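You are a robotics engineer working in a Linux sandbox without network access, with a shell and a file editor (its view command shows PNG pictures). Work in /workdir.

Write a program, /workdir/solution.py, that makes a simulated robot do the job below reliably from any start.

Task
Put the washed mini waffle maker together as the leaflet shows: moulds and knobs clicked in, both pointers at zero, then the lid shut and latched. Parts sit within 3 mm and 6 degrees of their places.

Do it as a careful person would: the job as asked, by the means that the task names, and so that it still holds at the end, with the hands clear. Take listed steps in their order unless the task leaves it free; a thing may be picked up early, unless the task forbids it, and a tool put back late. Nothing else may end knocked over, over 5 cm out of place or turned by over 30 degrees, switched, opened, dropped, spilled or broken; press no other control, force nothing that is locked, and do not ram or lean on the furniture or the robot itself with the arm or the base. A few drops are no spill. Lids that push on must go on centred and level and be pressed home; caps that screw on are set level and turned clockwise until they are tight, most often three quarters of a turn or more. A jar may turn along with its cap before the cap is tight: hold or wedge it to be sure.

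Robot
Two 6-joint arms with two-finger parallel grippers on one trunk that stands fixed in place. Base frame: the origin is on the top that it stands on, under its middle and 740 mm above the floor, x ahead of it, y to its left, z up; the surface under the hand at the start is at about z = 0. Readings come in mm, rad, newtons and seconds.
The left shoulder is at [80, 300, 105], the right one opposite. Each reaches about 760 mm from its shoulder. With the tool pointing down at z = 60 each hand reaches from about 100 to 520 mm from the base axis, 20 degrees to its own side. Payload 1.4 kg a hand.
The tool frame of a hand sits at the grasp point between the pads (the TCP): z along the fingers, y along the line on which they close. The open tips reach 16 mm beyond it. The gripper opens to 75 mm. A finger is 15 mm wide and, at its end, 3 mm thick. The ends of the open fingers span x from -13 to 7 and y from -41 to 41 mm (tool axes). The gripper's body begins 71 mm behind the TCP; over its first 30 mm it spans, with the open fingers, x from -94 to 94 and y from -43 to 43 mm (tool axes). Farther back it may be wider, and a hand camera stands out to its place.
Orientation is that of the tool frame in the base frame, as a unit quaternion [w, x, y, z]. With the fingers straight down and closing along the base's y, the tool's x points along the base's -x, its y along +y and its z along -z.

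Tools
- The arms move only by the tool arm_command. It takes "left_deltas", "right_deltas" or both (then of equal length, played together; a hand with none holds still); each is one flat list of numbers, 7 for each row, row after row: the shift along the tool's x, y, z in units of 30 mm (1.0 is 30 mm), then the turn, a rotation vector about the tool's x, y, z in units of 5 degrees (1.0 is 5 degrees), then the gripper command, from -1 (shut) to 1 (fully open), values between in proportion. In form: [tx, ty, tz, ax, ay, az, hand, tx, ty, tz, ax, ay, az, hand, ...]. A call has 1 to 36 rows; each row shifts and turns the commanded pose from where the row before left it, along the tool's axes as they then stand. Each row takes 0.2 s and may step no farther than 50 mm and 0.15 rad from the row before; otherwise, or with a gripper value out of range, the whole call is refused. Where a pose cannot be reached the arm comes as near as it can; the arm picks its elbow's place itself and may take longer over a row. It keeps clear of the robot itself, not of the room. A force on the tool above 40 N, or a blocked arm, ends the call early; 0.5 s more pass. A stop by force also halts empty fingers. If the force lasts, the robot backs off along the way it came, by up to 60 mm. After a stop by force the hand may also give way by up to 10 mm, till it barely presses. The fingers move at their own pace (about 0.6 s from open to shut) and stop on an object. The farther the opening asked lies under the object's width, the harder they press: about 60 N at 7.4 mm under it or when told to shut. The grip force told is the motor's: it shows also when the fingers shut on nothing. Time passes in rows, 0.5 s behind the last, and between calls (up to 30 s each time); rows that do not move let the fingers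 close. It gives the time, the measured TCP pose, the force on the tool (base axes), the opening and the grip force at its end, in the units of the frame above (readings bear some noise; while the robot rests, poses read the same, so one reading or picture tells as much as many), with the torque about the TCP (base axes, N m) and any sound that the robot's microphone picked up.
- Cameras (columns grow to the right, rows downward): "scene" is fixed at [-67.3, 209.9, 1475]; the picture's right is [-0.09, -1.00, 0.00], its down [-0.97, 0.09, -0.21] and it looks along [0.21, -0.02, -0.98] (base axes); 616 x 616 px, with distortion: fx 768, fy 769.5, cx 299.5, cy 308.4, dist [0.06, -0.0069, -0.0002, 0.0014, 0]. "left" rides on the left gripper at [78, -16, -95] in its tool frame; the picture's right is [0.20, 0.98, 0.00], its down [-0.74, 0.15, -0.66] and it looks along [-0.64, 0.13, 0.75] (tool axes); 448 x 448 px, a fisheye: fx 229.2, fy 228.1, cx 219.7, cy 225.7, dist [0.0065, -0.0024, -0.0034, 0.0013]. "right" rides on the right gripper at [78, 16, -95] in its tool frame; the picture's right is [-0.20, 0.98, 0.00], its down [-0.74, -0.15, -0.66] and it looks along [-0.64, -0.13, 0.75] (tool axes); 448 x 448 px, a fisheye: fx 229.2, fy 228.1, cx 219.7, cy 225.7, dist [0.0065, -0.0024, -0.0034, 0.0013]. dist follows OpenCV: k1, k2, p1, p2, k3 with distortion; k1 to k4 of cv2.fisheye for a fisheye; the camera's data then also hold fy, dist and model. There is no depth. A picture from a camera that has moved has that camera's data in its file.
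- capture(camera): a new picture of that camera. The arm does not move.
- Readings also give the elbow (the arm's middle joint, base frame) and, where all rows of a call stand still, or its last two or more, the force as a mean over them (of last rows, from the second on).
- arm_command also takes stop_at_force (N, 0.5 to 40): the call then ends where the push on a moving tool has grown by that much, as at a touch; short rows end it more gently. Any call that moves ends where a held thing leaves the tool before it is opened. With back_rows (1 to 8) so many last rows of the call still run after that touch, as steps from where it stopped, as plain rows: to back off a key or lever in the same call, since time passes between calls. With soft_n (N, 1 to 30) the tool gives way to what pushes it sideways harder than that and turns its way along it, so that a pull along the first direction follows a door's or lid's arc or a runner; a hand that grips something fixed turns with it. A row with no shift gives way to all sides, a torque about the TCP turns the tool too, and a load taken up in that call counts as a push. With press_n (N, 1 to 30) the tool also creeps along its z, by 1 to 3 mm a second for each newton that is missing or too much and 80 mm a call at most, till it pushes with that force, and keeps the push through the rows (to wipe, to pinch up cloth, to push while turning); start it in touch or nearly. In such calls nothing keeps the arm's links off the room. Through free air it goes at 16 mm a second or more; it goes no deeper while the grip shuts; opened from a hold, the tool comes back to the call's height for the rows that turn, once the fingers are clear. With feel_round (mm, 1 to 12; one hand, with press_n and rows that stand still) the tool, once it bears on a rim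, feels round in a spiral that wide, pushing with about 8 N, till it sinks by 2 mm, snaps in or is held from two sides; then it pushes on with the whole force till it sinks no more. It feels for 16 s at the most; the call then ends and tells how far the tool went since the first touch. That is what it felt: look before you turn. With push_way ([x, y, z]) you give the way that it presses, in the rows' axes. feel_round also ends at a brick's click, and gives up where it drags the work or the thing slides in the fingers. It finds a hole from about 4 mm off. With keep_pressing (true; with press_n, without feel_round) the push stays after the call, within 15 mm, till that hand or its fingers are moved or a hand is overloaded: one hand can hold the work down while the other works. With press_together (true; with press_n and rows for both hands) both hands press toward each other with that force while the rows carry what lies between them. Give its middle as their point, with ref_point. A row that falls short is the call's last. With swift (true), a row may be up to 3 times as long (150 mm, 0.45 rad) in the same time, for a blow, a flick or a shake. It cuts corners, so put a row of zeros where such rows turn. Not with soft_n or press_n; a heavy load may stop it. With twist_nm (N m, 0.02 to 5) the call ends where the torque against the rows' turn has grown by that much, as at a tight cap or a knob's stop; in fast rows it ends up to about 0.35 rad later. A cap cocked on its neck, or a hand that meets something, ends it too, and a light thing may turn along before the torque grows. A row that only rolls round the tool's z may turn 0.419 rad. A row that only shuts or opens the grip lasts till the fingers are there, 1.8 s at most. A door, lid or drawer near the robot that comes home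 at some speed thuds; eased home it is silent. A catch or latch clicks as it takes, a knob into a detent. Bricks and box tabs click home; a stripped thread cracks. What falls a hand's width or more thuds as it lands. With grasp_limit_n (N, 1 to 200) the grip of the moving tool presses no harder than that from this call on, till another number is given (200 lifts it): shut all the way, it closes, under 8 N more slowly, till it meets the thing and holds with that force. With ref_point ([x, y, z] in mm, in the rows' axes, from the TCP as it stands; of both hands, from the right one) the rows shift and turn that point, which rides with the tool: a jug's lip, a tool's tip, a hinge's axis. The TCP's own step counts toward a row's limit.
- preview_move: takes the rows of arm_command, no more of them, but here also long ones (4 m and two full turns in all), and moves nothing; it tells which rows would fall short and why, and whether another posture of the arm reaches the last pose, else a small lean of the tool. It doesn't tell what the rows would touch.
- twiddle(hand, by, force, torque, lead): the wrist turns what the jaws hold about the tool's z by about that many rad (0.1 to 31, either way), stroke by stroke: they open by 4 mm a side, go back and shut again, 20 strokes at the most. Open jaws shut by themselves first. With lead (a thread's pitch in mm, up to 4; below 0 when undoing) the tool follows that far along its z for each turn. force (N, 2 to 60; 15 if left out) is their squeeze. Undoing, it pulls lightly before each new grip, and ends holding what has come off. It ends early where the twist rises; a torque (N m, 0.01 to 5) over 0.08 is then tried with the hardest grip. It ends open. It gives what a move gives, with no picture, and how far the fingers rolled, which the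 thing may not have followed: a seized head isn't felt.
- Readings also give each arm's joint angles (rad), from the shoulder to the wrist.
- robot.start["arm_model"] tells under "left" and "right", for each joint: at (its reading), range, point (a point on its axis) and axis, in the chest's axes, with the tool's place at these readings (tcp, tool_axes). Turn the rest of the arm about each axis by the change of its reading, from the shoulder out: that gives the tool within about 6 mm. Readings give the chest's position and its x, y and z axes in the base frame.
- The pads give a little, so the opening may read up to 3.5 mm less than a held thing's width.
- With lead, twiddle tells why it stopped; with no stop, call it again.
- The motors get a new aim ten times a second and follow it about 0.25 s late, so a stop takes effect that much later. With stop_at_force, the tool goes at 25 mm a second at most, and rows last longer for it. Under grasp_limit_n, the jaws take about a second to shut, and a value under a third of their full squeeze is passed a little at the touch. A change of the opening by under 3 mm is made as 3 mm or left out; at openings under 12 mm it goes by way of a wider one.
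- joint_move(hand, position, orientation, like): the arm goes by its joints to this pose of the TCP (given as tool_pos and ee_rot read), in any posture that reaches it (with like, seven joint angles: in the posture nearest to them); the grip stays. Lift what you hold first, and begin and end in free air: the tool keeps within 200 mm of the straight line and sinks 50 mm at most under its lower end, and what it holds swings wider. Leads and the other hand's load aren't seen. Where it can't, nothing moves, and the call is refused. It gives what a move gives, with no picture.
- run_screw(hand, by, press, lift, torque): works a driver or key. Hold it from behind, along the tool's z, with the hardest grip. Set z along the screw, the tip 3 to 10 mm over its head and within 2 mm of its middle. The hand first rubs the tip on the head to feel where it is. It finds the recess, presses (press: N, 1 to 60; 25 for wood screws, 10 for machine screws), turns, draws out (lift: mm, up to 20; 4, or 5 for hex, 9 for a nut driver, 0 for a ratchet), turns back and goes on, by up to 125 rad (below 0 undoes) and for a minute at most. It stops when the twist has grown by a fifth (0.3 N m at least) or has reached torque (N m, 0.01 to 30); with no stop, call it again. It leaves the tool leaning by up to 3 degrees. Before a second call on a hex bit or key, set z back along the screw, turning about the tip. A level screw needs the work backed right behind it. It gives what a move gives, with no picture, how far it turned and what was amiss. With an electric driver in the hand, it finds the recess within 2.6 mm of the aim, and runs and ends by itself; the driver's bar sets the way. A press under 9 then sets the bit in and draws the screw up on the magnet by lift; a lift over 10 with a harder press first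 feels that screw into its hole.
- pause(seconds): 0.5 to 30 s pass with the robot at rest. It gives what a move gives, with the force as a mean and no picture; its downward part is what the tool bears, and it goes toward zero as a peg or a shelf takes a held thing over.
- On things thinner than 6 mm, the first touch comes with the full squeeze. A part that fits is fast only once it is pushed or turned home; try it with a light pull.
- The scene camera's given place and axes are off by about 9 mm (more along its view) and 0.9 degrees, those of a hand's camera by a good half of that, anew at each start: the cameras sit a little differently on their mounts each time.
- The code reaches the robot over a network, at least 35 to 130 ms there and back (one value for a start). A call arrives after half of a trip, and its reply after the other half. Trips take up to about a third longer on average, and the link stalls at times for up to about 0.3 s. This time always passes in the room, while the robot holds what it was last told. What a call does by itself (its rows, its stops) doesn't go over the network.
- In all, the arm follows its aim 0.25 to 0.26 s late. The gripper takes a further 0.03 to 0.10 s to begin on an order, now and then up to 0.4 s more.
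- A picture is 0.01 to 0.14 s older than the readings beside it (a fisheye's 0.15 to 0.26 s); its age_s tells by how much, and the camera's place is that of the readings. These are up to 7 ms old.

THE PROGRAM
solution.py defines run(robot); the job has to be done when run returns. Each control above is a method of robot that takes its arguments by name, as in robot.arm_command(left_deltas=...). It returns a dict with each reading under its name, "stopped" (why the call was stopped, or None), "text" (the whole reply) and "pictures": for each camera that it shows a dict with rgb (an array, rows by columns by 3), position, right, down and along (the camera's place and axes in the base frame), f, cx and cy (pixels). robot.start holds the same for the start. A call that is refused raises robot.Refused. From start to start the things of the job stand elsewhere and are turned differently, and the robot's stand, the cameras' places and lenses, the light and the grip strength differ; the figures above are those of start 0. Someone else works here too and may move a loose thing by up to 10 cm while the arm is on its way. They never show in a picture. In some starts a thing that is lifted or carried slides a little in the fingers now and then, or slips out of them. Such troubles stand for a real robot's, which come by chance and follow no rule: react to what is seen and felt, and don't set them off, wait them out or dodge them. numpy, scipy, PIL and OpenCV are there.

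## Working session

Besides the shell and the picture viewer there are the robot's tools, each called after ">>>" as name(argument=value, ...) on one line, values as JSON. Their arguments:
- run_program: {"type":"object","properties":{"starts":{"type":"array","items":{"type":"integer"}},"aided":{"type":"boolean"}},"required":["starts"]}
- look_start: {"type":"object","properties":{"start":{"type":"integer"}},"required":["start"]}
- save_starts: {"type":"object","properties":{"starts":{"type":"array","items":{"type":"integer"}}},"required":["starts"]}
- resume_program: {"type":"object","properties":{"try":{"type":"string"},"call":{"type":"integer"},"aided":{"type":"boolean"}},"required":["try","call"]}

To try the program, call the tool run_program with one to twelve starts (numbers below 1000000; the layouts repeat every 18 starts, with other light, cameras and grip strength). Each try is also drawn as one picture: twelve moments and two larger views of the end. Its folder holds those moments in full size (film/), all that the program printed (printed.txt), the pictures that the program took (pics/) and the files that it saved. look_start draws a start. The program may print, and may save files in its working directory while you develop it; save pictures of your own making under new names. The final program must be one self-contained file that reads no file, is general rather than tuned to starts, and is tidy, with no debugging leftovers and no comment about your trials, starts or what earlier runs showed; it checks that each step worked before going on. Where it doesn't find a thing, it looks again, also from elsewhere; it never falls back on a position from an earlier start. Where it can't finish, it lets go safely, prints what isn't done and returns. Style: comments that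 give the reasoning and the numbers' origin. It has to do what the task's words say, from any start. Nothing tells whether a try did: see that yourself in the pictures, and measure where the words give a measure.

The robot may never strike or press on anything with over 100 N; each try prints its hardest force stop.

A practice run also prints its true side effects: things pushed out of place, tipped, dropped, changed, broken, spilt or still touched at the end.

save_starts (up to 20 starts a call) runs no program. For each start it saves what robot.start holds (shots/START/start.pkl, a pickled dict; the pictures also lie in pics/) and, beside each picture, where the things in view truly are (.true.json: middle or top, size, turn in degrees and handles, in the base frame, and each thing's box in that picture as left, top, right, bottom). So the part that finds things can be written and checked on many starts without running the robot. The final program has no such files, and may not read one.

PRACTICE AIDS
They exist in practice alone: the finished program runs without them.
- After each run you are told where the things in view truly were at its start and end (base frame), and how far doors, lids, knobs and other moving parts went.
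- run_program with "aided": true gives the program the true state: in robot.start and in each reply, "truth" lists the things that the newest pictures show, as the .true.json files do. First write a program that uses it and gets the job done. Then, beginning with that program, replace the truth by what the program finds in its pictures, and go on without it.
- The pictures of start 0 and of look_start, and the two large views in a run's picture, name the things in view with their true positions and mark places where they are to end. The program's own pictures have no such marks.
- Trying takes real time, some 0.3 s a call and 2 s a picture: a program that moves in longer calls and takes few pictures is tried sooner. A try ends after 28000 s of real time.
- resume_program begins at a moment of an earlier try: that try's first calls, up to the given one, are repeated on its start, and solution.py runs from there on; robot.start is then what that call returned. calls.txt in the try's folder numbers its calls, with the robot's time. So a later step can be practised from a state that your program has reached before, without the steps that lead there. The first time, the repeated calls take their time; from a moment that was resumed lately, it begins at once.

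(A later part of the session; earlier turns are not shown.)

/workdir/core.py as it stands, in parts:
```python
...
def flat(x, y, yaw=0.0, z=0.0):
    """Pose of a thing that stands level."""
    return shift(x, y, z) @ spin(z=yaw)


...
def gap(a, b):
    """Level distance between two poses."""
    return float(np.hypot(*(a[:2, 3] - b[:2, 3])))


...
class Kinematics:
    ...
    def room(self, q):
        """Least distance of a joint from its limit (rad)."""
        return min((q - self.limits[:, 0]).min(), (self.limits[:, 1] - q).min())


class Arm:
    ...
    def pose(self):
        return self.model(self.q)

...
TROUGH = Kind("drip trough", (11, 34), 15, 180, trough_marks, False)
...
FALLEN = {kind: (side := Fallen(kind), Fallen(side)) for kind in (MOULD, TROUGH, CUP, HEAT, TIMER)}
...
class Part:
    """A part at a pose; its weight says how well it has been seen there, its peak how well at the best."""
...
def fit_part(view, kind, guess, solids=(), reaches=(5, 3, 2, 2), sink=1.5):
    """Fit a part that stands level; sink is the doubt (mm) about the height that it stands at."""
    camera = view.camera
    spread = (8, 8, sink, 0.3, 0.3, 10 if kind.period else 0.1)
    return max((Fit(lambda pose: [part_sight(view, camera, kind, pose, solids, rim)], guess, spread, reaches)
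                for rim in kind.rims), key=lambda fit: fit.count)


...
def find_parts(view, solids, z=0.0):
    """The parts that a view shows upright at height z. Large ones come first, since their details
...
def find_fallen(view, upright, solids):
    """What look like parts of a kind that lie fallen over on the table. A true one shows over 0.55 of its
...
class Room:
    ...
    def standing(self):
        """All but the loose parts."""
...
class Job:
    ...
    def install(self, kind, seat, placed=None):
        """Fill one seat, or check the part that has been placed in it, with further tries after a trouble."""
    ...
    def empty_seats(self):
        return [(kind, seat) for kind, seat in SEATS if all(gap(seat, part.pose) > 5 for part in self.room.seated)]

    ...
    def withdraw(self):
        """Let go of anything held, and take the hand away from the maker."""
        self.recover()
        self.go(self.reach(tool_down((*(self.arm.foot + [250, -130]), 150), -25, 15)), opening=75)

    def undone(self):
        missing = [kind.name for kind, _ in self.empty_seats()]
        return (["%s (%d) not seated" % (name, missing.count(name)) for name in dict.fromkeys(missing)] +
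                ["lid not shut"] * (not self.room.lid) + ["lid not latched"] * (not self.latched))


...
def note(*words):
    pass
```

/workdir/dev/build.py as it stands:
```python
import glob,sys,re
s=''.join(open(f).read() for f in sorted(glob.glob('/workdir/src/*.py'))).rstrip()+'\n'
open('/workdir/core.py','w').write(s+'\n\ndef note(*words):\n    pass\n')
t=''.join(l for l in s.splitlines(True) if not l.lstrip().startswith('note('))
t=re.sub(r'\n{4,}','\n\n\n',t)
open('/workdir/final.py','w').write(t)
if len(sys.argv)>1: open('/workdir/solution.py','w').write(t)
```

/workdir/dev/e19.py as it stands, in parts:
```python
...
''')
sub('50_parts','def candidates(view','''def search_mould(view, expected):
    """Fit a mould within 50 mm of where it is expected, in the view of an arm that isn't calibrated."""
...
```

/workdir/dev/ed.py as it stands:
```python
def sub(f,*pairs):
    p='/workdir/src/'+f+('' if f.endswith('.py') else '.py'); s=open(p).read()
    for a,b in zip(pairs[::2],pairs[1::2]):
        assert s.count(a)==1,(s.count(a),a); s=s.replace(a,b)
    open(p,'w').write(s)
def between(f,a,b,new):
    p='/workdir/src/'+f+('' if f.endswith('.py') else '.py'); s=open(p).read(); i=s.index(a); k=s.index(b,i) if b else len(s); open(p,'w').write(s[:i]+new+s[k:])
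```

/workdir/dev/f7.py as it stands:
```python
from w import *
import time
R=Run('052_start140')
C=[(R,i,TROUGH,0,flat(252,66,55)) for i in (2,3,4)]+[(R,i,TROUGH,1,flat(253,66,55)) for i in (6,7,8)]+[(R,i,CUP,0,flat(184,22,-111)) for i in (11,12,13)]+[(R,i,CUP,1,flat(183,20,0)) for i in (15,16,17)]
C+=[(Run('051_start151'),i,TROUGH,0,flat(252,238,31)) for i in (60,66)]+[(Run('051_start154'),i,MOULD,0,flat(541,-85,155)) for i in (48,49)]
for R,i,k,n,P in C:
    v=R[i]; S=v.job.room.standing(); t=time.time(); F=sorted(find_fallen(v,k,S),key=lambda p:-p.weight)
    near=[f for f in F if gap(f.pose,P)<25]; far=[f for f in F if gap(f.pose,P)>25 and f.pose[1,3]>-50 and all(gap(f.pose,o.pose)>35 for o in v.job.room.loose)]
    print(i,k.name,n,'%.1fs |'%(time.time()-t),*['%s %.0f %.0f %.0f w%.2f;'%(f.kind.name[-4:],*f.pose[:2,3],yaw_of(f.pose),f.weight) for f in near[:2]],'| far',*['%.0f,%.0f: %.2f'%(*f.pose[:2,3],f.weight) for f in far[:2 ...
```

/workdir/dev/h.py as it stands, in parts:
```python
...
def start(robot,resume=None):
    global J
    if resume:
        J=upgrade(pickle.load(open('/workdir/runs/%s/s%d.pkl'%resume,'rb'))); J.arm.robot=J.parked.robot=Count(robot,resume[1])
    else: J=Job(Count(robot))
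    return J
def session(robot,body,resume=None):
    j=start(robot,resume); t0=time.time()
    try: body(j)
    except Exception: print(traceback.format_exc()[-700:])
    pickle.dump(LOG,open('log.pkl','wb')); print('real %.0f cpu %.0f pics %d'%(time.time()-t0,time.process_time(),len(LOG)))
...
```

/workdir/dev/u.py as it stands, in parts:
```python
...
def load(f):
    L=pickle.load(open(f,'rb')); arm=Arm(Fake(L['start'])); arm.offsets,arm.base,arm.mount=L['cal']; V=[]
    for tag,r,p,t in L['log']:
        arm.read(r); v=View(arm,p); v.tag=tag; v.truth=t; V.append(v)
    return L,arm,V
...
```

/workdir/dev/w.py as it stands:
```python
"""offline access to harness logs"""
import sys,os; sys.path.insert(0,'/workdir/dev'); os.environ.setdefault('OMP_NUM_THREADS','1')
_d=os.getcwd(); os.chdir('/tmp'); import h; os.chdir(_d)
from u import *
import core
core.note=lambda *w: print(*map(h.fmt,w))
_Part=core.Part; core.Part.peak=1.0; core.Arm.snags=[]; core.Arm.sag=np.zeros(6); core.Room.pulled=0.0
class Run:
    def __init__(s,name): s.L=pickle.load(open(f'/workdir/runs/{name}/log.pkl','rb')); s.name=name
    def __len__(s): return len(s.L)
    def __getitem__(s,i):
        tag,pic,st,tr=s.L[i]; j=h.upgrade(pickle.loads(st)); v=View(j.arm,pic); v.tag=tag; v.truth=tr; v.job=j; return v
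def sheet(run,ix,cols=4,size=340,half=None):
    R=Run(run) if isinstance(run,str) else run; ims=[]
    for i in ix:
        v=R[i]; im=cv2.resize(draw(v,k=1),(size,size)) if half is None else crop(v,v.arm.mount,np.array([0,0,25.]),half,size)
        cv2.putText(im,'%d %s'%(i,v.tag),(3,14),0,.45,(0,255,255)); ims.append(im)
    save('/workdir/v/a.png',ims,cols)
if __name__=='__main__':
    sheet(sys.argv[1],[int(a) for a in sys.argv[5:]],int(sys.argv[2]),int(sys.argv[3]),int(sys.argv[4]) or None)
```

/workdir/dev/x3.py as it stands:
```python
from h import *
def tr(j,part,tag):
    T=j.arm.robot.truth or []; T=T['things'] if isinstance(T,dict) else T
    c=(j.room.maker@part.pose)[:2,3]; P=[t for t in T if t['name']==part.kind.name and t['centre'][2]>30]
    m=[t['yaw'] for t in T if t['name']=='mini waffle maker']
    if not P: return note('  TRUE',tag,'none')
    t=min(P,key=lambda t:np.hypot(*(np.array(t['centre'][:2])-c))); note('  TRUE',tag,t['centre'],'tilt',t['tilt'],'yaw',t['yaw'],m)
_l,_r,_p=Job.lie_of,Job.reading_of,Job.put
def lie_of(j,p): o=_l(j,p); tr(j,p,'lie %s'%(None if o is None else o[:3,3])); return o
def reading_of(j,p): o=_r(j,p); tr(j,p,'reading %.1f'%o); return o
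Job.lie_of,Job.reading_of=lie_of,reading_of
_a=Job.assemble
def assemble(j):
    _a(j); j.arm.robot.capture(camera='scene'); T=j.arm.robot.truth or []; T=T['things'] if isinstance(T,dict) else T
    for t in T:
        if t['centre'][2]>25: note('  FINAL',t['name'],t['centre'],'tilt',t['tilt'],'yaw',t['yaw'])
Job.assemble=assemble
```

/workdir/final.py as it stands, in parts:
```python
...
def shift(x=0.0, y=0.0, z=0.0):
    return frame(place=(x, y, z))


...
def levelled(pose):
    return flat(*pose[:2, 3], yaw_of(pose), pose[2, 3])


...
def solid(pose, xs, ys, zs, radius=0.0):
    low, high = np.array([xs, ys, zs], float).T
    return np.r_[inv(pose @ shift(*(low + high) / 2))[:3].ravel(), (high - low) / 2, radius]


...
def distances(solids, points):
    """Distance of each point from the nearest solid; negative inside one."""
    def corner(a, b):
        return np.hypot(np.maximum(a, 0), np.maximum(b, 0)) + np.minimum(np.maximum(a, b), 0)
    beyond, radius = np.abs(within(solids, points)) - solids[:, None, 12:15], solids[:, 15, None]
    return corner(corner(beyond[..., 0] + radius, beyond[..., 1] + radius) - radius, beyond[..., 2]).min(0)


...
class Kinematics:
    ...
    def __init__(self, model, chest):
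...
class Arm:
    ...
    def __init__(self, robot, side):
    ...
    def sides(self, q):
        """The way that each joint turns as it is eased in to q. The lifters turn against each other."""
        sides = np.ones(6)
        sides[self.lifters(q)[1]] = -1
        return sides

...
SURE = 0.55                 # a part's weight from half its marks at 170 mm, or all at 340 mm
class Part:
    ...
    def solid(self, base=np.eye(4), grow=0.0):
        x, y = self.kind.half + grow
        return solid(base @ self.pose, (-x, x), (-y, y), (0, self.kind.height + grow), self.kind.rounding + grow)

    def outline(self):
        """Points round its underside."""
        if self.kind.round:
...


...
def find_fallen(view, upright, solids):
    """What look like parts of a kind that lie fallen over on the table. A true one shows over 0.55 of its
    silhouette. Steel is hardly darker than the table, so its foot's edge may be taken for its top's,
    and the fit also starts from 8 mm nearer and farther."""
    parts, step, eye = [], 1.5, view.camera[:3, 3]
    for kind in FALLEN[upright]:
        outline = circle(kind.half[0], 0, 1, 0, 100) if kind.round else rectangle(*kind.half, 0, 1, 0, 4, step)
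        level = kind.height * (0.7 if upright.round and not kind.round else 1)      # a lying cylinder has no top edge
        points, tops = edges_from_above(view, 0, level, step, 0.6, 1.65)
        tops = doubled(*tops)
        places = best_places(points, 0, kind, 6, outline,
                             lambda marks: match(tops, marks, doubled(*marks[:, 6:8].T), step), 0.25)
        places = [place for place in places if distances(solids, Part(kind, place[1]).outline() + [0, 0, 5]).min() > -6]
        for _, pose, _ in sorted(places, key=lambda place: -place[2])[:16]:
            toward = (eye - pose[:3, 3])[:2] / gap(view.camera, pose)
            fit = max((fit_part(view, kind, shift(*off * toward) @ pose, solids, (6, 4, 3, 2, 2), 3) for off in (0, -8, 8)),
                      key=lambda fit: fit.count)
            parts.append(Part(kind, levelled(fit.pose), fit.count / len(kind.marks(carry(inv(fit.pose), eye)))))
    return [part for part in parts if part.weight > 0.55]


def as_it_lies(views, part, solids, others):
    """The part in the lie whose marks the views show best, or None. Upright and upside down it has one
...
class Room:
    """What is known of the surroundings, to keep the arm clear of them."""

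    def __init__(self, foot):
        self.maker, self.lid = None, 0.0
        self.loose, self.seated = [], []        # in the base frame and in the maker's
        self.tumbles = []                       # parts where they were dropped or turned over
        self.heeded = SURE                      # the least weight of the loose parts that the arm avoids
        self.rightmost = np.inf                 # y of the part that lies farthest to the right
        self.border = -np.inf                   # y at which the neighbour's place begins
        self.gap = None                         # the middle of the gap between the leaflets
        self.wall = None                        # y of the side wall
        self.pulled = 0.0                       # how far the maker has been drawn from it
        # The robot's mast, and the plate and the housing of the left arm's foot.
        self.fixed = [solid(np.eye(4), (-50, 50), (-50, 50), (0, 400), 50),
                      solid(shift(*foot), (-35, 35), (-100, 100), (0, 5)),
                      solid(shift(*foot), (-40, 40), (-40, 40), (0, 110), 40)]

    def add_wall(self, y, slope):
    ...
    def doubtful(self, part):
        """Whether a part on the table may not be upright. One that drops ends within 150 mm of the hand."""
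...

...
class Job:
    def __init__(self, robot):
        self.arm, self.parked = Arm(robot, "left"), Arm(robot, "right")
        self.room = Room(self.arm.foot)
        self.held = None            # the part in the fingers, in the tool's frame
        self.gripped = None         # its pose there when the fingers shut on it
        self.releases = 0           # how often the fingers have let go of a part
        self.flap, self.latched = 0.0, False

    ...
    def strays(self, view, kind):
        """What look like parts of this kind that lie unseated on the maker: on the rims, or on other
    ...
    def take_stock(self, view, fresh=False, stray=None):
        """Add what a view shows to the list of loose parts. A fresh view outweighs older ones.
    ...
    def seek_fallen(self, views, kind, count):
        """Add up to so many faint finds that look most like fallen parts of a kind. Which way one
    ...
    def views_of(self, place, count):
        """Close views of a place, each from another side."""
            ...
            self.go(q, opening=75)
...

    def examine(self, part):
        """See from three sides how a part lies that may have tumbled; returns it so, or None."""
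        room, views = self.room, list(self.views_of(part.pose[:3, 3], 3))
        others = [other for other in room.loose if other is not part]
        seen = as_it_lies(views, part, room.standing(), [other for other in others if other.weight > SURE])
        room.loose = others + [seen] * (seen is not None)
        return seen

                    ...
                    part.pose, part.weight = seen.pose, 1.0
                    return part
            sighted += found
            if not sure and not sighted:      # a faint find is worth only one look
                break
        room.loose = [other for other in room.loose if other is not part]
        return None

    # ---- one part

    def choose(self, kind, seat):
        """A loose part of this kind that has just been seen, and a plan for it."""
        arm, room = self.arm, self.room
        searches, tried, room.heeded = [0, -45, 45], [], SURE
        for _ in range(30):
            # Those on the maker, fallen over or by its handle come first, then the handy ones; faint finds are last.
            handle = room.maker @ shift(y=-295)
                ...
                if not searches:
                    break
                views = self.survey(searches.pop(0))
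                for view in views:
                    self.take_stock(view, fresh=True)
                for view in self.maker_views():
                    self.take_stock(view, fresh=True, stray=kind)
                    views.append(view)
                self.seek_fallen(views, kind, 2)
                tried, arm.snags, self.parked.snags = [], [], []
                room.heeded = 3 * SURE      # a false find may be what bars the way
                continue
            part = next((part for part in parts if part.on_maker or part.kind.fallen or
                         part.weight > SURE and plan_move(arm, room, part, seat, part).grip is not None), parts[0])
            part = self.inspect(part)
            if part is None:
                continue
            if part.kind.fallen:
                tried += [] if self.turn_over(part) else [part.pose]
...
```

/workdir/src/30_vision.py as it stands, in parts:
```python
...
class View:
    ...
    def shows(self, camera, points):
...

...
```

```bash
cd /workdir; grep -h "STATE\|LOST\|TROUBLE\|^[0-9]* p[0-9]* drag" runs/051_start154/notes.txt | cut -c1-100 | head -20; echo; grep -h "STATE\|LOST\|TROUBLE" runs/051_start151/notes.txt | cut -c1-100 | head -24; echo;  grep -h "STATE\|LOST\|TROUBLE" runs/051_start133/notes.txt | cut -c1-100 | head -30; tail -3 runs/052_start140/calls.txt
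```

```text
29 p13 STATE x t 67.90
51 p17 STATE mould t 139.90
76 p21 STATE mould t 190.10
100 p25 STATE mould t 237.50
122 p29 STATE mould t 277.90
150 p33 STATE mould t 332.20
180 p38 STATE mould t 388.90
183 p39 drag [-140.     0.2    0. ]
223 p45 STATE mould t 481.70
226 p46 drag [-149.8  116.9    0. ]

31 p14 STATE x t 73.10
53 p18 STATE mould t 144.90
79 p22 STATE mould t 193.60
104 p26 STATE mould t 243.80
128 p30 STATE mould t 290.00
155 p35 STATE mould t 345.50
182 p39 STATE mould t 397.70
227 p45 STATE mould t 490.00
275 p51 STATE mould t 589.40
298 p57 STATE drip trough t 641.90
307 p59 TROUBLE the arm was stopped: stopped in row 9 (left hand): the held thing left the tool; the
310 p59 TROUBLE the drip trough has slipped from the fingers
316 p59 LOST at [254.2  68.4  31.7] [-162.1 -318.2   31.7]

31 p14 STATE x t 75.60
55 p18 STATE mould t 153.80
81 p22 STATE mould t 206.70
91 p24 TROUBLE the arm was stopped: stopped in row 7 (left hand): the held thing left the tool; the 
94 p24 LOST at [135.5 -82.3  69.6] [-303.2 -446.8   69.6]
123 p30 STATE mould t 297.20
150 p34 STATE mould t 352.40
161 p36 TROUBLE the arm was stopped: stopped in row 6 (left hand): the held thing left the tool; the
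167 p36 LOST at [404.  -90.2  49.6] [ -39.9 -497.6   49.6]
205 p44 TROUBLE the arm was stopped: stopped in row 16 (left hand): the held thing left the tool; th
208 p44 LOST at [451.5 102.6  78. ] [  38.3 -315.1   78. ]
240 p50 STATE mould t 561.40
266 p54 STATE mould t 612.60
310 p60 STATE mould t 704.90
335 p64 STATE mould t 755.90
357 p69 STATE drip trough t 801.50
403 p78 STATE drip trough t 885.60
424 p83 STATE corner cup t 930.40
469 p93 STATE corner cup t 1020.10
492 p98 STATE corner cup t 1073.50
519 p104 TROUBLE the hand has no free way to (434, 478, 94)
523 p105 TROUBLE the hand has no free way to (434, 478, 94)
527 p106 TROUBLE the hand has no free way to (434, 478, 94)
531 p107 TROUBLE the hand has no free way to (434, 478, 94)
535 p108 TROUBLE the hand has no free way to (434, 478, 94)
539 p109 TROUBLE the hand has no free way to (434, 478, 94)
543 p110 TROUBLE the hand has no free way to (434, 478, 94)
547 p111 TROUBLE the hand has no free way to (434, 478, 94)
551 p112 TROUBLE the hand has no free way to (434, 478, 94)
555 p113 TROUBLE the hand has no free way to (434, 478, 94)
457 1080.7 s capture
458 1085.4 s arm_command
459 1085.5 s capture
```

```bash
cd /workdir/dev; cat > mk.py <<'E'
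import sys,pickle
run,i=sys.argv[1],int(sys.argv[2]); L=pickle.load(open(f'/workdir/runs/{run}/log.pkl','rb'))
C=[l.split() for l in open(f'/workdir/runs/{run}/calls.txt') if 'capture' in l]
open(f'/workdir/runs/{run}/s{C[i][0]}.pkl','wb').write(L[i][2]); print(run,C[i],L[i][0],len(C),len(L))
E
python mk.py 051_start154 48; python mk.py 051_start151 60; grep -n "^29[23] " ../runs/049_start140/calls.txt; cat > x5.py <<'E'
from x3 import *
def fix(j):
    if j.room.gap is not None and j.room.border==-np.inf:
        s=j.room.fixed[-1]; j.room.border=-s[7]+s[13]-6; note('border',j.room.border)
def upto(n):
    def body(j):
        fix(j)
        try:
            for kind,seat in j.empty_seats()[:n]: j.install(kind,seat)
        except Trouble as t: print('Stopped:',t)
        j.withdraw(); print(j.undone())
    return body
def pick(robot,table):
    t=robot.start['t']; key=min(table,key=lambda k:abs(k-t)); return table[key]
E
```

```text
051_start154 ['242', '529.8', 's', 'capture'] inspect<choose 92 92
051_start151 ['319', '683.8', 's', 'capture'] recover<install 119 119
292:292 651.6 s arm_command
293:293 652.5 s joint_move
```

```bash
cd /workdir; cat > solution.py <<'E'
import sys; sys.path.insert(0,'/workdir/dev')
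from x5 import *
def lost151(j):
    fix(j); lost=Part(TROUGH,flat(254.2,68.4)); j.room.tumbles.append(lost); upto(1)(j)
def run(robot):
    body,res=pick(robot,{652.5:(upto(1),('049_start140',293)),529.8:(upto(1),('051_start154',242)),683.8:(lost151,('051_start151',319))})
    session(robot,body,res)
E
```

```text
(no output)
```

>>> resume_program(try="049_start140", call=293, aided=true)

```text
start 140: the program ran to its end; ended at 1010 s after 118 calls; force stops 0; side effects: none; picture: runs/053_start140/film.png
truly, at the start (base frame, mm): mini waffle maker middle [391.0, 471.0, 28.0], turned -90.0 degrees; drip trough middle [167.0, 386.0, 8.0], turned -78.0 degrees; drip trough middle [263.0, 252.0, 8.0], turned -81.0 degrees; corner cup middle [221.0, 405.0, 8.0], turned -70.0 degrees; corner cup middle [201.0, 315.0, 8.0], turned -119.0 degrees; corner cup middle [332.0, 154.0, 8.0], turned -80.0 degrees; corner cup middle [534.0, 141.0, 8.0], turned -106.0 degrees; mini mould middle [142.0, 183.0, 7.0], turned -77.0 degrees; mini mould middle [144.0, 80.0, 7.0], turned -105.0 degrees; mini mould middle [278.0, 80.0, 7.0], turned -91.0 degrees; mini mould middle [305.0, 9.0, 7.0], turned -88.0 degrees; mini mould middle [423.0, 116.0, 7.0], turned -82.0 degrees; mini mould middle [421.0, 0.0, 7.0], turned -94.0 degrees; mini mould middle [633.0, 125.0, 7.0], turned -84.0 degrees; mini mould middle [539.0, 4.0, 7.0], turned -85.0 degrees; heat knob middle [227.0, 178.0, 9.0], turned -55.0 degrees
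truly, at the end (base frame, mm): mini waffle maker middle [391.0, 471.0, 28.0], turned -90.0 degrees; drip trough middle [167.0, 386.0, 8.0], turned -78.0 degrees; drip trough middle [263.0, 252.0, 8.0], turned -81.0 degrees; corner cup middle [221.0, 405.0, 8.0], turned -70.0 degrees; corner cup middle [201.0, 315.0, 8.0], turned -119.0 degrees; corner cup middle [329.0, 158.0, 8.0], turned -70.0 degrees; corner cup middle [534.0, 141.0, 8.0], turned -106.0 degrees; mini mould middle [450.0, 330.0, 43.0], turned -90.0 degrees; mini mould middle [450.0, 444.0, 43.0], turned 0.0 degrees; mini mould middle [380.0, 260.0, 43.0], turned 0.0 degrees; mini mould middle [450.0, 514.0, 43.0], turned 0.0 degrees; mini mould middle [380.0, 514.0, 43.0], turned -90.0 degrees; mini mould middle [380.0, 444.0, 43.0], turned -90.0 degrees; mini mould middle [380.0, 330.0, 43.0], turned -90.0 degrees; mini mould middle [450.0, 260.0, 43.0], turned -90.0 degrees; heat knob middle [227.0, 178.0, 9.0], turned -55.0 degrees
['drip trough (2) not seated', 'corner cup (4) not seated', 'heat knob (1) not seated', 'timer knob (1) not seated', 'lid not shut', 'lid not latched']
real 395 cpu 90 pics 29
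```

>>> resume_program(try="051_start154", call=242, aided=true)

```text
start 154: the program ran to its end; ended at 834 s after 92 calls; force stops 2, the hardest at 40 N; side effects: none; picture: runs/054_start154/film.png
truly, at the start (base frame, mm): mini waffle maker middle [371.0, 412.0, 28.0], turned -88.0 degrees; drip trough middle [264.0, 232.0, 8.0], turned -95.0 degrees; drip trough middle [135.0, 220.0, 8.0], turned -57.0 degrees; corner cup middle [328.0, 112.0, 8.0], turned -114.0 degrees; corner cup middle [188.0, 107.0, 8.0], turned -86.0 degrees; corner cup middle [462.0, 118.0, 8.0], turned -76.0 degrees; corner cup middle [497.0, 61.0, 8.0], turned -117.0 degrees; mini mould middle [127.0, 34.0, 7.0], turned -67.0 degrees; mini mould middle [181.0, -80.0, 7.0], turned -113.0 degrees; mini mould middle [328.0, -22.0, 7.0], turned -95.0 degrees; mini mould middle [323.0, -102.0, 7.0], turned -90.0 degrees; mini mould middle [413.0, 42.0, 7.0], turned -60.0 degrees; mini mould middle [418.0, -67.0, 7.0], turned -97.0 degrees; mini mould middle [576.0, -5.0, 7.0], turned -63.0 degrees; mini mould middle [583.0, -114.0, 7.0], turned -110.0 degrees; heat knob middle [107.0, 154.0, 9.0], turned -99.0 degrees
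truly, at the end (base frame, mm): mini waffle maker middle [371.0, 412.0, 28.0], turned -88.0 degrees; drip trough middle [264.0, 232.0, 8.0], turned -95.0 degrees; drip trough middle [135.0, 220.0, 8.0], turned -57.0 degrees; corner cup middle [328.0, 112.0, 8.0], turned -114.0 degrees; corner cup middle [188.0, 107.0, 8.0], turned -86.0 degrees; corner cup middle [462.0, 118.0, 8.0], turned -76.0 degrees; corner cup middle [497.0, 61.0, 8.0], turned -117.0 degrees; mini mould middle [428.0, 457.0, 43.0], turned 2.0 degrees; mini mould middle [430.0, 387.0, 43.0], turned 2.0 degrees; mini mould middle [358.0, 455.0, 43.0], turned 2.0 degrees; mini mould middle [434.0, 273.0, 43.0], turned 2.0 degrees; mini mould middle [360.0, 385.0, 43.0], turned 2.0 degrees; mini mould middle [436.0, 203.0, 43.0], turned -88.0 degrees; mini mould middle [364.0, 271.0, 43.0], turned 2.0 degrees; mini mould middle [366.0, 201.0, 43.0], turned 2.0 degrees; heat knob middle [107.0, 154.0, 9.0], turned -99.0 degrees
['drip trough (2) not seated', 'corner cup (4) not seated', 'heat knob (1) not seated', 'timer knob (1) not seated', 'lid not shut', 'lid not latched']
real 352 cpu 108 pics 27
```

>>> resume_program(try="051_start151", call=319, aided=true)

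```text
start 151: the program ran to its end; ended at 1268 s after 141 calls; force stops 0; side effects: none; picture: runs/055_start151/film.png
truly, at the start (base frame, mm): mini waffle maker middle [354.0, 390.0, 28.0], turned -81.0 degrees; drip trough middle [267.0, 227.0, 8.0], turned -90.0 degrees; drip trough middle [266.0, 131.0, 8.0], turned -96.0 degrees; corner cup middle [173.0, 211.0, 8.0], turned -67.0 degrees; corner cup middle [200.0, 114.0, 8.0], turned -92.0 degrees; corner cup middle [327.0, 80.0, 8.0], turned -68.0 degrees; corner cup middle [495.0, 82.0, 8.0], turned -100.0 degrees; mini mould middle [149.0, 14.0, 7.0], turned -92.0 degrees; mini mould middle [146.0, -82.0, 7.0], turned -103.0 degrees; mini mould middle [254.0, -40.0, 7.0], turned -61.0 degrees; mini mould middle [338.0, -56.0, 7.0], turned -104.0 degrees; mini mould middle [425.0, -12.0, 7.0], turned -81.0 degrees; mini mould middle [418.0, -96.0, 7.0], turned -90.0 degrees; mini mould middle [576.0, -35.0, 7.0], turned -90.0 degrees; mini mould middle [491.0, -96.0, 7.0], turned -87.0 degrees; heat knob middle [215.0, 36.0, 9.0], turned -57.0 degrees
truly, at the end (base frame, mm): mini waffle maker middle [355.0, 390.0, 28.0], turned -81.0 degrees; drip trough middle [268.0, 234.0, 11.0], turned -60.0 degrees; drip trough middle [460.0, 416.0, 44.0], turned -81.0 degrees; corner cup middle [173.0, 211.0, 8.0], turned -67.0 degrees; corner cup middle [200.0, 114.0, 8.0], turned -92.0 degrees; corner cup middle [327.0, 80.0, 8.0], turned -68.0 degrees; corner cup middle [495.0, 82.0, 8.0], turned -100.0 degrees; mini mould middle [406.0, 442.0, 43.0], turned 9.0 degrees; mini mould middle [337.0, 431.0, 43.0], turned 9.0 degrees; mini mould middle [417.0, 373.0, 43.0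], turned 9.0 degrees; mini mould middle [348.0, 362.0, 43.0], turned -81.0 degrees; mini mould middle [435.0, 261.0, 43.0], turned 9.0 degrees; mini mould middle [446.0, 192.0, 43.0], turned 9.0 degrees; mini mould middle [377.0, 181.0, 43.0], turned 9.0 degrees; mini mould middle [366.0, 250.0, 43.0], turned 9.0 degrees; heat knob middle [215.0, 36.0, 9.0], turned -57.0 degrees
Stopped: a drip trough could not be put into its seat
['drip trough (1) not seated', 'corner cup (4) not seated', 'heat knob (1) not seated', 'timer knob (1) not seated', 'lid not shut', 'lid not latched']
real 716 cpu 267 pics 65
```

```bash
cd /workdir; for r in runs/05[345]_*; do echo == $r; cat $r/printed.txt; grep -v "TEXT\|  maker\|  held\|  slid" $r/notes.txt | cut -c1-150; done
```

```text
== runs/053_start140
['drip trough (2) not seated', 'corner cup (4) not seated', 'heat knob (1) not seated', 'timer knob (1) not seated', 'lid not shut', 'lid not latched']
real 395 cpu 90 pics 29
293 p-1 border -86.12
324 p14 FALLEN mould upside down [296.5 172.4] 62.13 0.76
324 p14 FALLEN mould on its side [374.8 216. ] 89.08 0.57
324 p14   lies mould [374.8 216. ] -90.92 0.00
324 p14   lies mould on its side [374.8 216. ] -90.92 0.00
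324 p14   lies mould upside down [374.8 216. ] -90.92 0.00
331 p17   lies mould upside down [298.3 168. ] 61.29 0.81
331 p17   lies mould upside down [298.4 170.5] 61.66 0.80
331 p17   lies mould [296.5 172.4] 62.13 0.29
331 p17   lies mould on its side [296.5 172.4] 62.13 0.31
331 p17   lies mould upside down [296.5 172.4] 62.13 0.81
331 p17 hold mould upside down [298.4 170.5] 66.00 54.00 lean 42.00 cost 18.44
335 p18   refit 0.87 47 [-1.  -2.7  2.1  0.   0.1 -0.2]
338 p18   came down [-0.7 -0.1  1.1] [1, 2]
339 p18   gripped 53.30
339 p18 set down at [258.8  75.1]
344 p18   set [ 0.6 -1.   0.1]
357 p21   lies mould on its side [254.7  68.4] 40.07 0.90
357 p21   lies mould on its side [252.7  67.5] 39.92 0.90
357 p21   lies mould on its side [254.2  70.2] 39.96 0.90
357 p21   lies mould [252.8  70.1] -140.00 0.18
357 p21   lies mould on its side [252.8  70.1] -140.00 0.91
357 p21   lies mould upside down [252.8  70.1] -140.00 0.33
357 p21 hold mould on its side [254.2  70.2] 66.00 54.00 lean 36.00 cost 15.19
362 p22   refit 0.96 52 [ 3.4  0.9 -0.1 -0.  -0.  -0.1]
364 p22   came down [-0.8  0.4  1. ] [1, 2]
365 p22   gripped 53.30
365 p22 set down at [211.5  57.4]
372 p22   set [ 2.4 -3.4 -1.7]
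385 p25   lies mould [223.2  38.6] 32.58 1.88
385 p25   lies mould [221.8  38.9] 32.47 1.89
385 p25   lies mould [222.9  40.4] 32.53 1.89
385 p25   lies mould upside down [223.5  38.4] 32.53 0.94
385 p25   lies mould upside down [221.8  38.7] 32.37 0.94
385 p25   lies mould upside down [223.1  40.5] 32.91 0.94
385 p25   lies mould [219.   45.5] -58.00 0.32
385 p25   lies mould on its side [219.   45.5] -58.00 0.32
385 p25   lies mould upside down [219.   45.5] -58.00 0.49
385 p25 mould [ -34.5 -218.3] from [223.3  38.6] cost 0.39 pitch 5.00
388 p26   refit 0.89 115 [ 0.1 -0.7  0.2 -0.   0.  -0.1]
390 p26   came down [-0.3  0.6  0.6] [1, 2]
391 p26   gripped 53.10 [-0.6 -0.1  0.7  0.3 -0.2 -0.2]
398 p28   down [-0.1  0.2  1.1  0.2 -0.1 -0. ]
399 p28   press 12 [389.6 250.1  58.9] [5.2 0.7] 0
400 p28   press 20 [389.9 250.3  57.1] [5.9 0.6] 1
401 p28     eased [-4.7  1.1  5.3]
406 p28 STATE mould t 1002.20
== runs/054_start154
['drip trough (2) not seated', 'corner cup (4) not seated', 'heat knob (1) not seated', 'timer knob (1) not seated', 'lid not shut', 'lid not latched']
real 352 cpu 108 pics 27
242 p-1 border -161.33
244 p0   hint mould 0.33 31 2.73
246 p1   hint mould 0.25 29 4.59
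274 p15 FALLEN mould on its side [542.8 -83.2] 154.36 0.98
274 p15 FALLEN mould upside down [  74.4 -221. ] 0.63 0.61
277 p16   lies mould [  74.4 -221. ] -179.37 0.16
277 p16   lies mould on its side [  74.4 -221. ] -179.37 0.28
277 p16   lies mould upside down [  74.4 -221. ] -179.37 0.54
283 p19   lies mould on its side [541.3 -84.9] 154.56 0.95
283 p19   lies mould on its side [542.9 -82.7] 154.06 0.95
283 p19   lies mould [542.8 -83.2] 154.36 0.29
283 p19   lies mould on its side [542.8 -83.2] 154.36 0.95
283 p19   lies mould upside down [542.8 -83.2] 154.36 0.35
283 p19 hold mould on its side [542.9 -82.7] 66.00 54.00 lean 42.00 cost 12.54
285 p20   refit 0.96 52 [1.1 2.3 2.7 0.  0.  0.5]
288 p20   came down [-0.1 -0.7 -0.2] [1, 2]
289 p20   gripped 53.80
289 p20 set down at [187.6  40.6]
295 p20   set [ 3.3 -4.3 -3.9]
308 p23   lies mould [185.   20.6] 69.52 1.84
308 p23   lies mould [184.   20.3] 69.67 1.84
308 p23   lies mould [183.3  22.3] 69.71 1.85
308 p23   lies mould upside down [185.3  20.4] 69.64 0.85
308 p23   lies mould upside down [183.7  19.9] 69.96 0.85
308 p23   lies mould upside down [183.6  22.7] 70.01 0.85
308 p23   lies mould [181.9  25.8] -111.00 0.64
308 p23   lies mould on its side [181.9  25.8] -111.00 0.34
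308 p23   lies mould upside down [181.9  25.8] -111.00 0.85
308 p23 mould [ -34.5 -218.3] from [184.   20.2] cost 6.90 pitch 5.00
311 p24   refit 0.96 124 [ 1.2 -1.2 -0.1  0.  -0.  -0.1]
313 p24   came down [-0.3  0.1 -0.1] [1, 2]
314 p24   gripped 53.00 [-0.3  0.  -0.1  0.3  0.1 -0.1]
321 p26   down [ 0.4 -0.   1.2  0.2 -0.4  0.1]
322 p26   press 12 [373.  201.3  58. ] [5.6 0.3] 0
323 p26   press 20 [373.  201.8  56.3] [5.9 0.4] 1
324 p26     eased [-5.1  2.1  4.8]
329 p26 STATE mould t 826.10
== runs/055_start151
Stopped: a drip trough could not be put into its seat
['drip trough (1) not seated', 'corner cup (4) not seated', 'heat knob (1) not seated', 'timer knob (1) not seated', 'lid not shut', 'lid not latched']
real 716 cpu 267 pics 65
319 p-1 border -151.72
355 p17   hint drip trough 0.25 13 1.55
357 p18   hint drip trough 0.26 10 0.70
360 p19   hint drip trough 0.35 18 3.83
395 p36   hint drip trough 0.24 12 2.10
397 p37   hint drip trough 0.18 7 1.44
400 p38   hint drip trough 0.24 12 2.20
431 p53 FALLEN drip trough on its side [164.4 349.8] 25.35 0.68
431 p53 FALLEN drip trough on its side [509.4 132.4] -0.12 0.58
441 p58   lies drip trough [509.4 132.4] 179.88 0.37
441 p58   lies drip trough on its side [509.4 132.4] 179.88 0.39
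441 p58   lies drip trough upside down [509.4 132.4] 179.88 0.42
448 p61   lies drip trough [164.4 349.8] -154.65 0.15
448 p61   lies drip trough on its side [164.4 349.8] -154.65 0.11
448 p61   lies drip trough upside down [164.4 349.8] -154.65 0.11
450 p62   hint drip trough 0.31 16 2.48
452 p63   hint drip trough 0.26 10 0.19
455 p64   hint drip trough 0.25 13 2.64
```

```bash
cd /workdir/dev; grep -n "STOP" ../runs/054_start154/notes.txt | cut -c1-160; cat > f9.py <<'E'
from w import *
R=Run('055_start151'); P=flat(252,238,31)
for i in range(len(R)):
    v=R[i]; j=v.job
    if not v.shows(v.camera,np.array([[252,238,10.]])).all() or gap(v.camera,P)>260: continue
    S=j.room.standing(); F=[f for f in find_fallen(v,TROUGH,S) if gap(f.pose,P)<30]; U=[f for f in find_parts(v,S) if gap(f.pose,P)<30]
    d=fit_part(v,FALLEN[TROUGH][0],P,S,(6,4,3,2,2),3)
    print(i,v.tag,'direct %.2f %d'%(d.share,d.count),[(f.kind.name[-4:],round(f.weight,2)) for f in F],[(f.kind.name,round(f.weight,2)) for f in U],'known',[(p.kind.name,*p.pose[:2,3].round(),round(p.weight,2),round(p.peak,2)) for p in j.room.loose if gap(p.pose,P)<40])
E
python f9.py 2>&1 | sed 's/np.float64//g' | cut -c1-200
```

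```text
0 look_from<survey direct 0.65 31 [('side', 0.65)] [] known []
1 look_from<survey direct 0.72 36 [('side', 0.72)] [] known []
2 look_from<survey direct 0.40 20 [('side', 0.62)] [] known []
3 look_from<survey direct 0.70 35 [('side', 0.7), ('down', 0.58)] [] known []
8 look_from<survey direct 0.56 28 [] [] known []
11 look_from<maker_views direct 0.84 42 [('side', 0.84)] [] known []
12 look_from<maker_views direct 0.42 21 [('side', 0.68), ('down', 0.72)] [('drip trough', (0.51))] known []
13 look_from<maker_views direct 0.59 26 [('side', 0.58)] [('drip trough', (0.52))] known [('drip trough', (255.0), (233.0), (0.51), (0.51))]
15 inspect<choose direct 0.55 24 [('side', 0.64)] [('drip trough', (0.51))] known [('drip trough', (251.0), (244.0), (1.03), (1.03))]
16 inspect<choose direct 0.72 36 [('side', 0.64)] [] known [('drip trough', (251.0), (244.0), (1.03), (1.03))]
17 inspect<choose direct 0.66 33 [('side', 0.66)] [] known [('drip trough', (251.0), (244.0), (1.03), (1.03))]
18 inspect<choose direct 0.52 26 [('side', 0.62)] [] known [('drip trough', (251.0), (244.0), (0.34), (1.03))]
19 inspect<choose direct 0.76 38 [('side', 0.76)] [] known [('drip trough', (251.0), (244.0), (0.11), (1.03))]
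20 look_from<survey direct 0.52 26 [('down', 0.64)] [] known []
21 look_from<survey direct 0.80 40 [('side', 0.8), ('down', 0.56)] [] known []
22 look_from<survey direct 0.42 21 [('down', 0.58)] [] known []
23 look_from<survey direct 0.73 19 [] [] known []
27 look_from<survey direct 0.48 24 [('side', 0.56), ('down', 0.62)] [] known []
30 look_from<maker_views direct 0.68 34 [('side', 0.86)] [] known []
31 look_from<maker_views direct 0.56 28 [('side', 0.64), ('side', 0.58), ('side', 0.58), ('down', 0.7)] [('drip trough', (0.45))] known []
32 look_from<maker_views direct 0.64 28 [('side', 0.56)] [('drip trough', (0.49))] known [('drip trough', (255.0), (234.0), (0.45), (0.45))]
34 inspect<choose direct 0.68 30 [('side', 0.68)] [] known [('drip trough', (251.0), (244.0), (0.94), (0.94))]
35 inspect<choose direct 0.46 23 [('side', 0.66)] [] known [('drip trough', (251.0), (244.0), (0.94), (0.94))]
36 inspect<choose direct 0.64 32 [('side', 0.64)] [] known [('drip trough', (251.0), (244.0), (0.94), (0.94))]
37 inspect<choose direct 0.48 24 [('side', 0.56)] [] known [('drip trough', (251.0), (244.0), (0.31), (0.94))]
38 inspect<choose direct 0.68 34 [('side', 0.82)] [] known [('drip trough', (251.0), (244.0), (0.1), (0.94))]
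39 look_from<survey direct 0.48 24 [] [] known []
40 look_from<survey direct 0.68 34 [('side', 0.68)] [('drip trough', (0.72))] known []
41 look_from<survey direct 0.67 30 [] [] known []
42 look_from<survey direct 0.80 40 [('side', 0.86), ('down', 0.86)] [] known []
46 look_from<survey direct 0.66 33 [] [] known []
47 look_from<survey direct 0.58 29 [('side', 0.56)] [('drip trough', (0.65))] known []
50 look_from<maker_views direct 0.80 40 [('side', 0.78)] [] known [('drip trough', (253.0), (241.0), (1.37), (1.37))]
51 look_from<maker_views direct 0.66 33 [('side', 0.6), ('down', 0.68), ('down', 0.62)] [('drip trough', (0.57))] known [('drip trough', (253.0), (241.0), (0.46), (1.37))]
52 look_from<maker_views direct 0.61 27 [('side', 0.56)] [('drip trough', (0.53))] known [('drip trough', (255.0), (233.0), (1.02), (1.37))]
54 inspect<choose direct 0.61 27 [('side', 0.64)] [('drip trough', (0.56))] known [('drip trough', (251.0), (244.0), (1.55), (1.55))]
55 inspect<choose direct 0.80 40 [('side', 0.78), ('side', 0.7)] [] known [('drip trough', (251.0), (244.0), (1.55), (1.55))]
58 examine<inspect direct 0.94 32 [('side', 0.64), ('side', 0.64)] [] known [('drip trough', (251.0), (244.0), (1.55), (1.55))]
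59 examine<inspect direct 0.68 34 [('side', 0.68)] [] known [('drip trough', (251.0), (244.0), (1.55), (1.55))]
61 examine<inspect direct 0.87 34 [] [] known [('drip trough', (251.0), (244.0), (1.55), (1.55))]
62 inspect<choose direct 0.66 33 [('side', 0.66)] [] known [('drip trough', (251.0), (244.0), (1.55), (1.55))]
63 inspect<choose direct 0.46 23 [] [] known [('drip trough', (251.0), (244.0), (0.52), (1.55))]
64 inspect<choose direct 0.78 39 [('side', 0.78)] [] known [('drip trough', (251.0), (244.0), (0.17), (1.55))]
```

```bash
cd /workdir/dev; cat > /tmp/e6.py <<'E'
import sys; sys.path.insert(0,'/workdir/dev')
from ed import *
between('80_job','    def examine(self','    # ---- one part','''    def examine(self, part, views):
        """Tell from views of several sides how a part lies that may have tumbled; returns it so, or None."""
        room = self.room
        others = [other for other in room.loose if other is not part]
        seen = as_it_lies(views, part, room.standing(), [other for other in others if other.weight > SURE])
        room.loose = others + [seen] * (seen is not None)
        return seen

    def inspect(self, part):
        """Look at a part from close by, from more than one side if need be. If it isn't there, it
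        is struck off. One on the maker has to show in the same place from two sides."""
        room, views, sighted, sure = self.room, [], [], part.peak > SURE and not part.on_maker
        if room.doubtful(part):
            return self.examine(part, list(self.views_of(part.pose[:3, 3], 3)))
        for view in self.views_of(part.pose[:3, 3], 3):
            views.append(view)
            found = self.strays(view, part.kind) if part.on_maker else self.take_stock(view, fresh=True)
            found = [seen for seen in found if seen.kind is part.kind and gap(seen.pose, part.pose) < 30]
            if not found and sure:      # steel may mirror its surroundings so that it takes a hint to see it
                fit = fit_part(view, part.kind, part.pose, room.standing())
                note("  hint", part.kind.name, fit.share, fit.count, gap(fit.pose, part.pose))
                if fit.share > 0.55 and fit.count > 14:
                    part.pose, part.weight = levelled(fit.pose), 1.0
                    return part
            for seen in found:
                if not part.on_maker:
                    return seen
                if any(np.linalg.norm((seen.pose - other.pose)[:3, 3]) < 5 for other in sighted):
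                    part.pose, part.weight = seen.pose, 1.0
                    return part
            sighted += found
            if not sure and not sighted:      # a faint find is worth only one look
                break
        if sure:
            return self.examine(part, views)
        room.loose = [other for other in room.loose if other is not part]
        return None

''')
sub('80_job',
"""                self.seek_fallen(views, kind, 2)
""","""                self.seek_fallen(views, kind, 2)
                room.tumbles += [Part(kind, part.pose) for part in room.loose if part.kind is kind and part.weight > SURE]
""")
sub('60_room',
"""        # The robot's mast, and the plate and the housing of the left arm's foot.
        self.fixed = [solid(np.eye(4), (-50, 50), (-50, 50), (0, 400), 50),
                      solid(shift(*foot), (-35, 35), (-100, 100), (0, 5)),
                      solid(shift(*foot), (-40, 40), (-40, 40), (0, 110), 40)]
""","""        # The robot's mast, and the plate and the housing of each arm's foot.
        self.fixed = ([solid(np.eye(4), (-50, 50), (-50, 50), (0, 400), 50)] +
                      [solid(shift(*foot), (-35, 35), (-100, 100), (0, 5)) for foot in feet] +
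                      [solid(shift(*foot), (-40, 40), (-40, 40), (0, 110), 40) for foot in feet])
""","def __init__(self, foot):","def __init__(self, feet):",
"# parts where they were dropped or turned over","# parts where they were dropped, turned over or found again")
sub('80_job',"self.room = Room(self.arm.foot)","self.room = Room([self.arm.foot, self.parked.foot])")
sub('50_parts',
"""        places = [place for place in places if distances(solids, Part(kind, place[1]).outline() + [0, 0, 5]).min() > -6]
        for _, pose, _ in sorted(places, key=lambda place: -place[2])[:16]:
""","""        poses = [pose for _, pose, _ in sorted(places, key=lambda place: -place[2])
                 if (distances(solids, Part(kind, pose).outline() + [0, 0, 2]) < 0).mean() < 0.2]
        for pose in poses[:16]:
""")
E
python /tmp/e6.py; python build.py; python lint.py ../final.py; python f7.py
```

```text
undefined set() set() unused set() set() set()
2 drip trough 0 2.1s | side 253 68 54 w0.84; | far
3 drip trough 0 2.2s | side 251 65 55 w0.70; side 258 68 54 w0.62; | far
4 drip trough 0 2.0s | side 256 70 54 w0.72; | far
6 drip trough 1 2.0s | down 254 65 56 w0.94; | far
7 drip trough 1 2.3s | side 251 66 55 w0.74; | far
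8 drip trough 1 2.3s | down 254 67 55 w0.74; side 252 62 56 w0.64; | far
11 corner cup 0 1.4s | | far
12 corner cup 0 1.5s | | far -40,94: 0.59
13 corner cup 0 1.6s | | far
15 corner cup 1 1.6s | down 183 18 0 w0.68; | far
16 corner cup 1 1.5s | | far
17 corner cup 1 1.5s | down 182 21 0 w0.64; | far 133,275: 0.59
60 drip trough 0 2.1s | | far
66 drip trough 0 2.3s | side 252 239 31 w0.72; | far
48 mould 0 2.1s | side 541 -85 155 w0.94; down 549 -89 63 w0.57; | far
49 mould 0 2.1s | | far
```

>>> resume_program(try="051_start151", call=319, aided=true)

```text
start 151: the program ran to its end; ended at 1505 s after 244 calls; force stops 0; side effects: none; picture: runs/056_start151/film.png
truly, at the start (base frame, mm): mini waffle maker middle [354.0, 390.0, 28.0], turned -81.0 degrees; drip trough middle [267.0, 227.0, 8.0], turned -90.0 degrees; drip trough middle [266.0, 131.0, 8.0], turned -96.0 degrees; corner cup middle [173.0, 211.0, 8.0], turned -67.0 degrees; corner cup middle [200.0, 114.0, 8.0], turned -92.0 degrees; corner cup middle [327.0, 80.0, 8.0], turned -68.0 degrees; corner cup middle [495.0, 82.0, 8.0], turned -100.0 degrees; mini mould middle [149.0, 14.0, 7.0], turned -92.0 degrees; mini mould middle [146.0, -82.0, 7.0], turned -103.0 degrees; mini mould middle [254.0, -40.0, 7.0], turned -61.0 degrees; mini mould middle [338.0, -56.0, 7.0], turned -104.0 degrees; mini mould middle [425.0, -12.0, 7.0], turned -81.0 degrees; mini mould middle [418.0, -96.0, 7.0], turned -90.0 degrees; mini mould middle [576.0, -35.0, 7.0], turned -90.0 degrees; mini mould middle [491.0, -96.0, 7.0], turned -87.0 degrees; heat knob middle [215.0, 36.0, 9.0], turned -57.0 degrees
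truly, at the end (base frame, mm): mini waffle maker middle [355.0, 390.0, 28.0], turned -81.0 degrees; drip trough middle [273.0, 70.0, 8.0], turned -52.0 degrees; drip trough middle [460.0, 416.0, 44.0], turned -81.0 degrees; corner cup middle [173.0, 211.0, 8.0], turned -67.0 degrees; corner cup middle [200.0, 114.0, 8.0], turned -92.0 degrees; corner cup middle [327.0, 80.0, 8.0], turned -68.0 degrees; corner cup middle [495.0, 82.0, 8.0], turned -100.0 degrees; mini mould middle [406.0, 442.0, 43.0], turned 9.0 degrees; mini mould middle [337.0, 431.0, 43.0], turned 9.0 degrees; mini mould middle [417.0, 373.0, 43.0], turned 9.0 degrees; mini mould middle [348.0, 362.0, 43.0], turned -81.0 degrees; mini mould middle [435.0, 261.0, 43.0], turned 9.0 degrees; mini mould middle [446.0, 192.0, 43.0], turned 9.0 degrees; mini mould middle [377.0, 181.0, 43.0], turned 9.0 degrees; mini mould middle [366.0, 250.0, 43.0], turned 9.0 degrees; heat knob middle [215.0, 36.0, 9.0], turned -57.0 degrees
truly, parts that move: lid latch turns from 0 (shut) to 90 (open) degrees: 90 at the start, 90 to 90 on the way, 90 at the end; waffle maker lid turns from 0 (shut) to 180 (open) degrees: 180 at the start, 180 to 180 on the way, 180 at the end
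Trying again: the hand has no free way to (-94, 242, 71)
Trying again: the hand has no free way to (-94, 242, 71)
Trying again: the hand has no free way to (-94, 242, 71)
Trying again: the hand has no free way to (-94, 242, 71)
Trying again: the hand has no free way to (-94, 242, 71)
Trying again: the hand has no free way to (-94, 242, 71)
Trying again: the hand has no free way to (-94, 242, 71)
Trying again: the hand has no free way to (-94, 242, 71)
Trying again: the hand has no free way to (-94, 242, 71)
Trying again: the hand has no free way to (-94, 242, 71)
Stopped: a drip trough could not be put into its seat
['drip trough (1) not seated', 'corner cup (4) not seated', 'heat knob (1) not seated', 'timer knob (1) not seated', 'lid not shut', 'lid not latched']
real 932 cpu 299 pics 79
```

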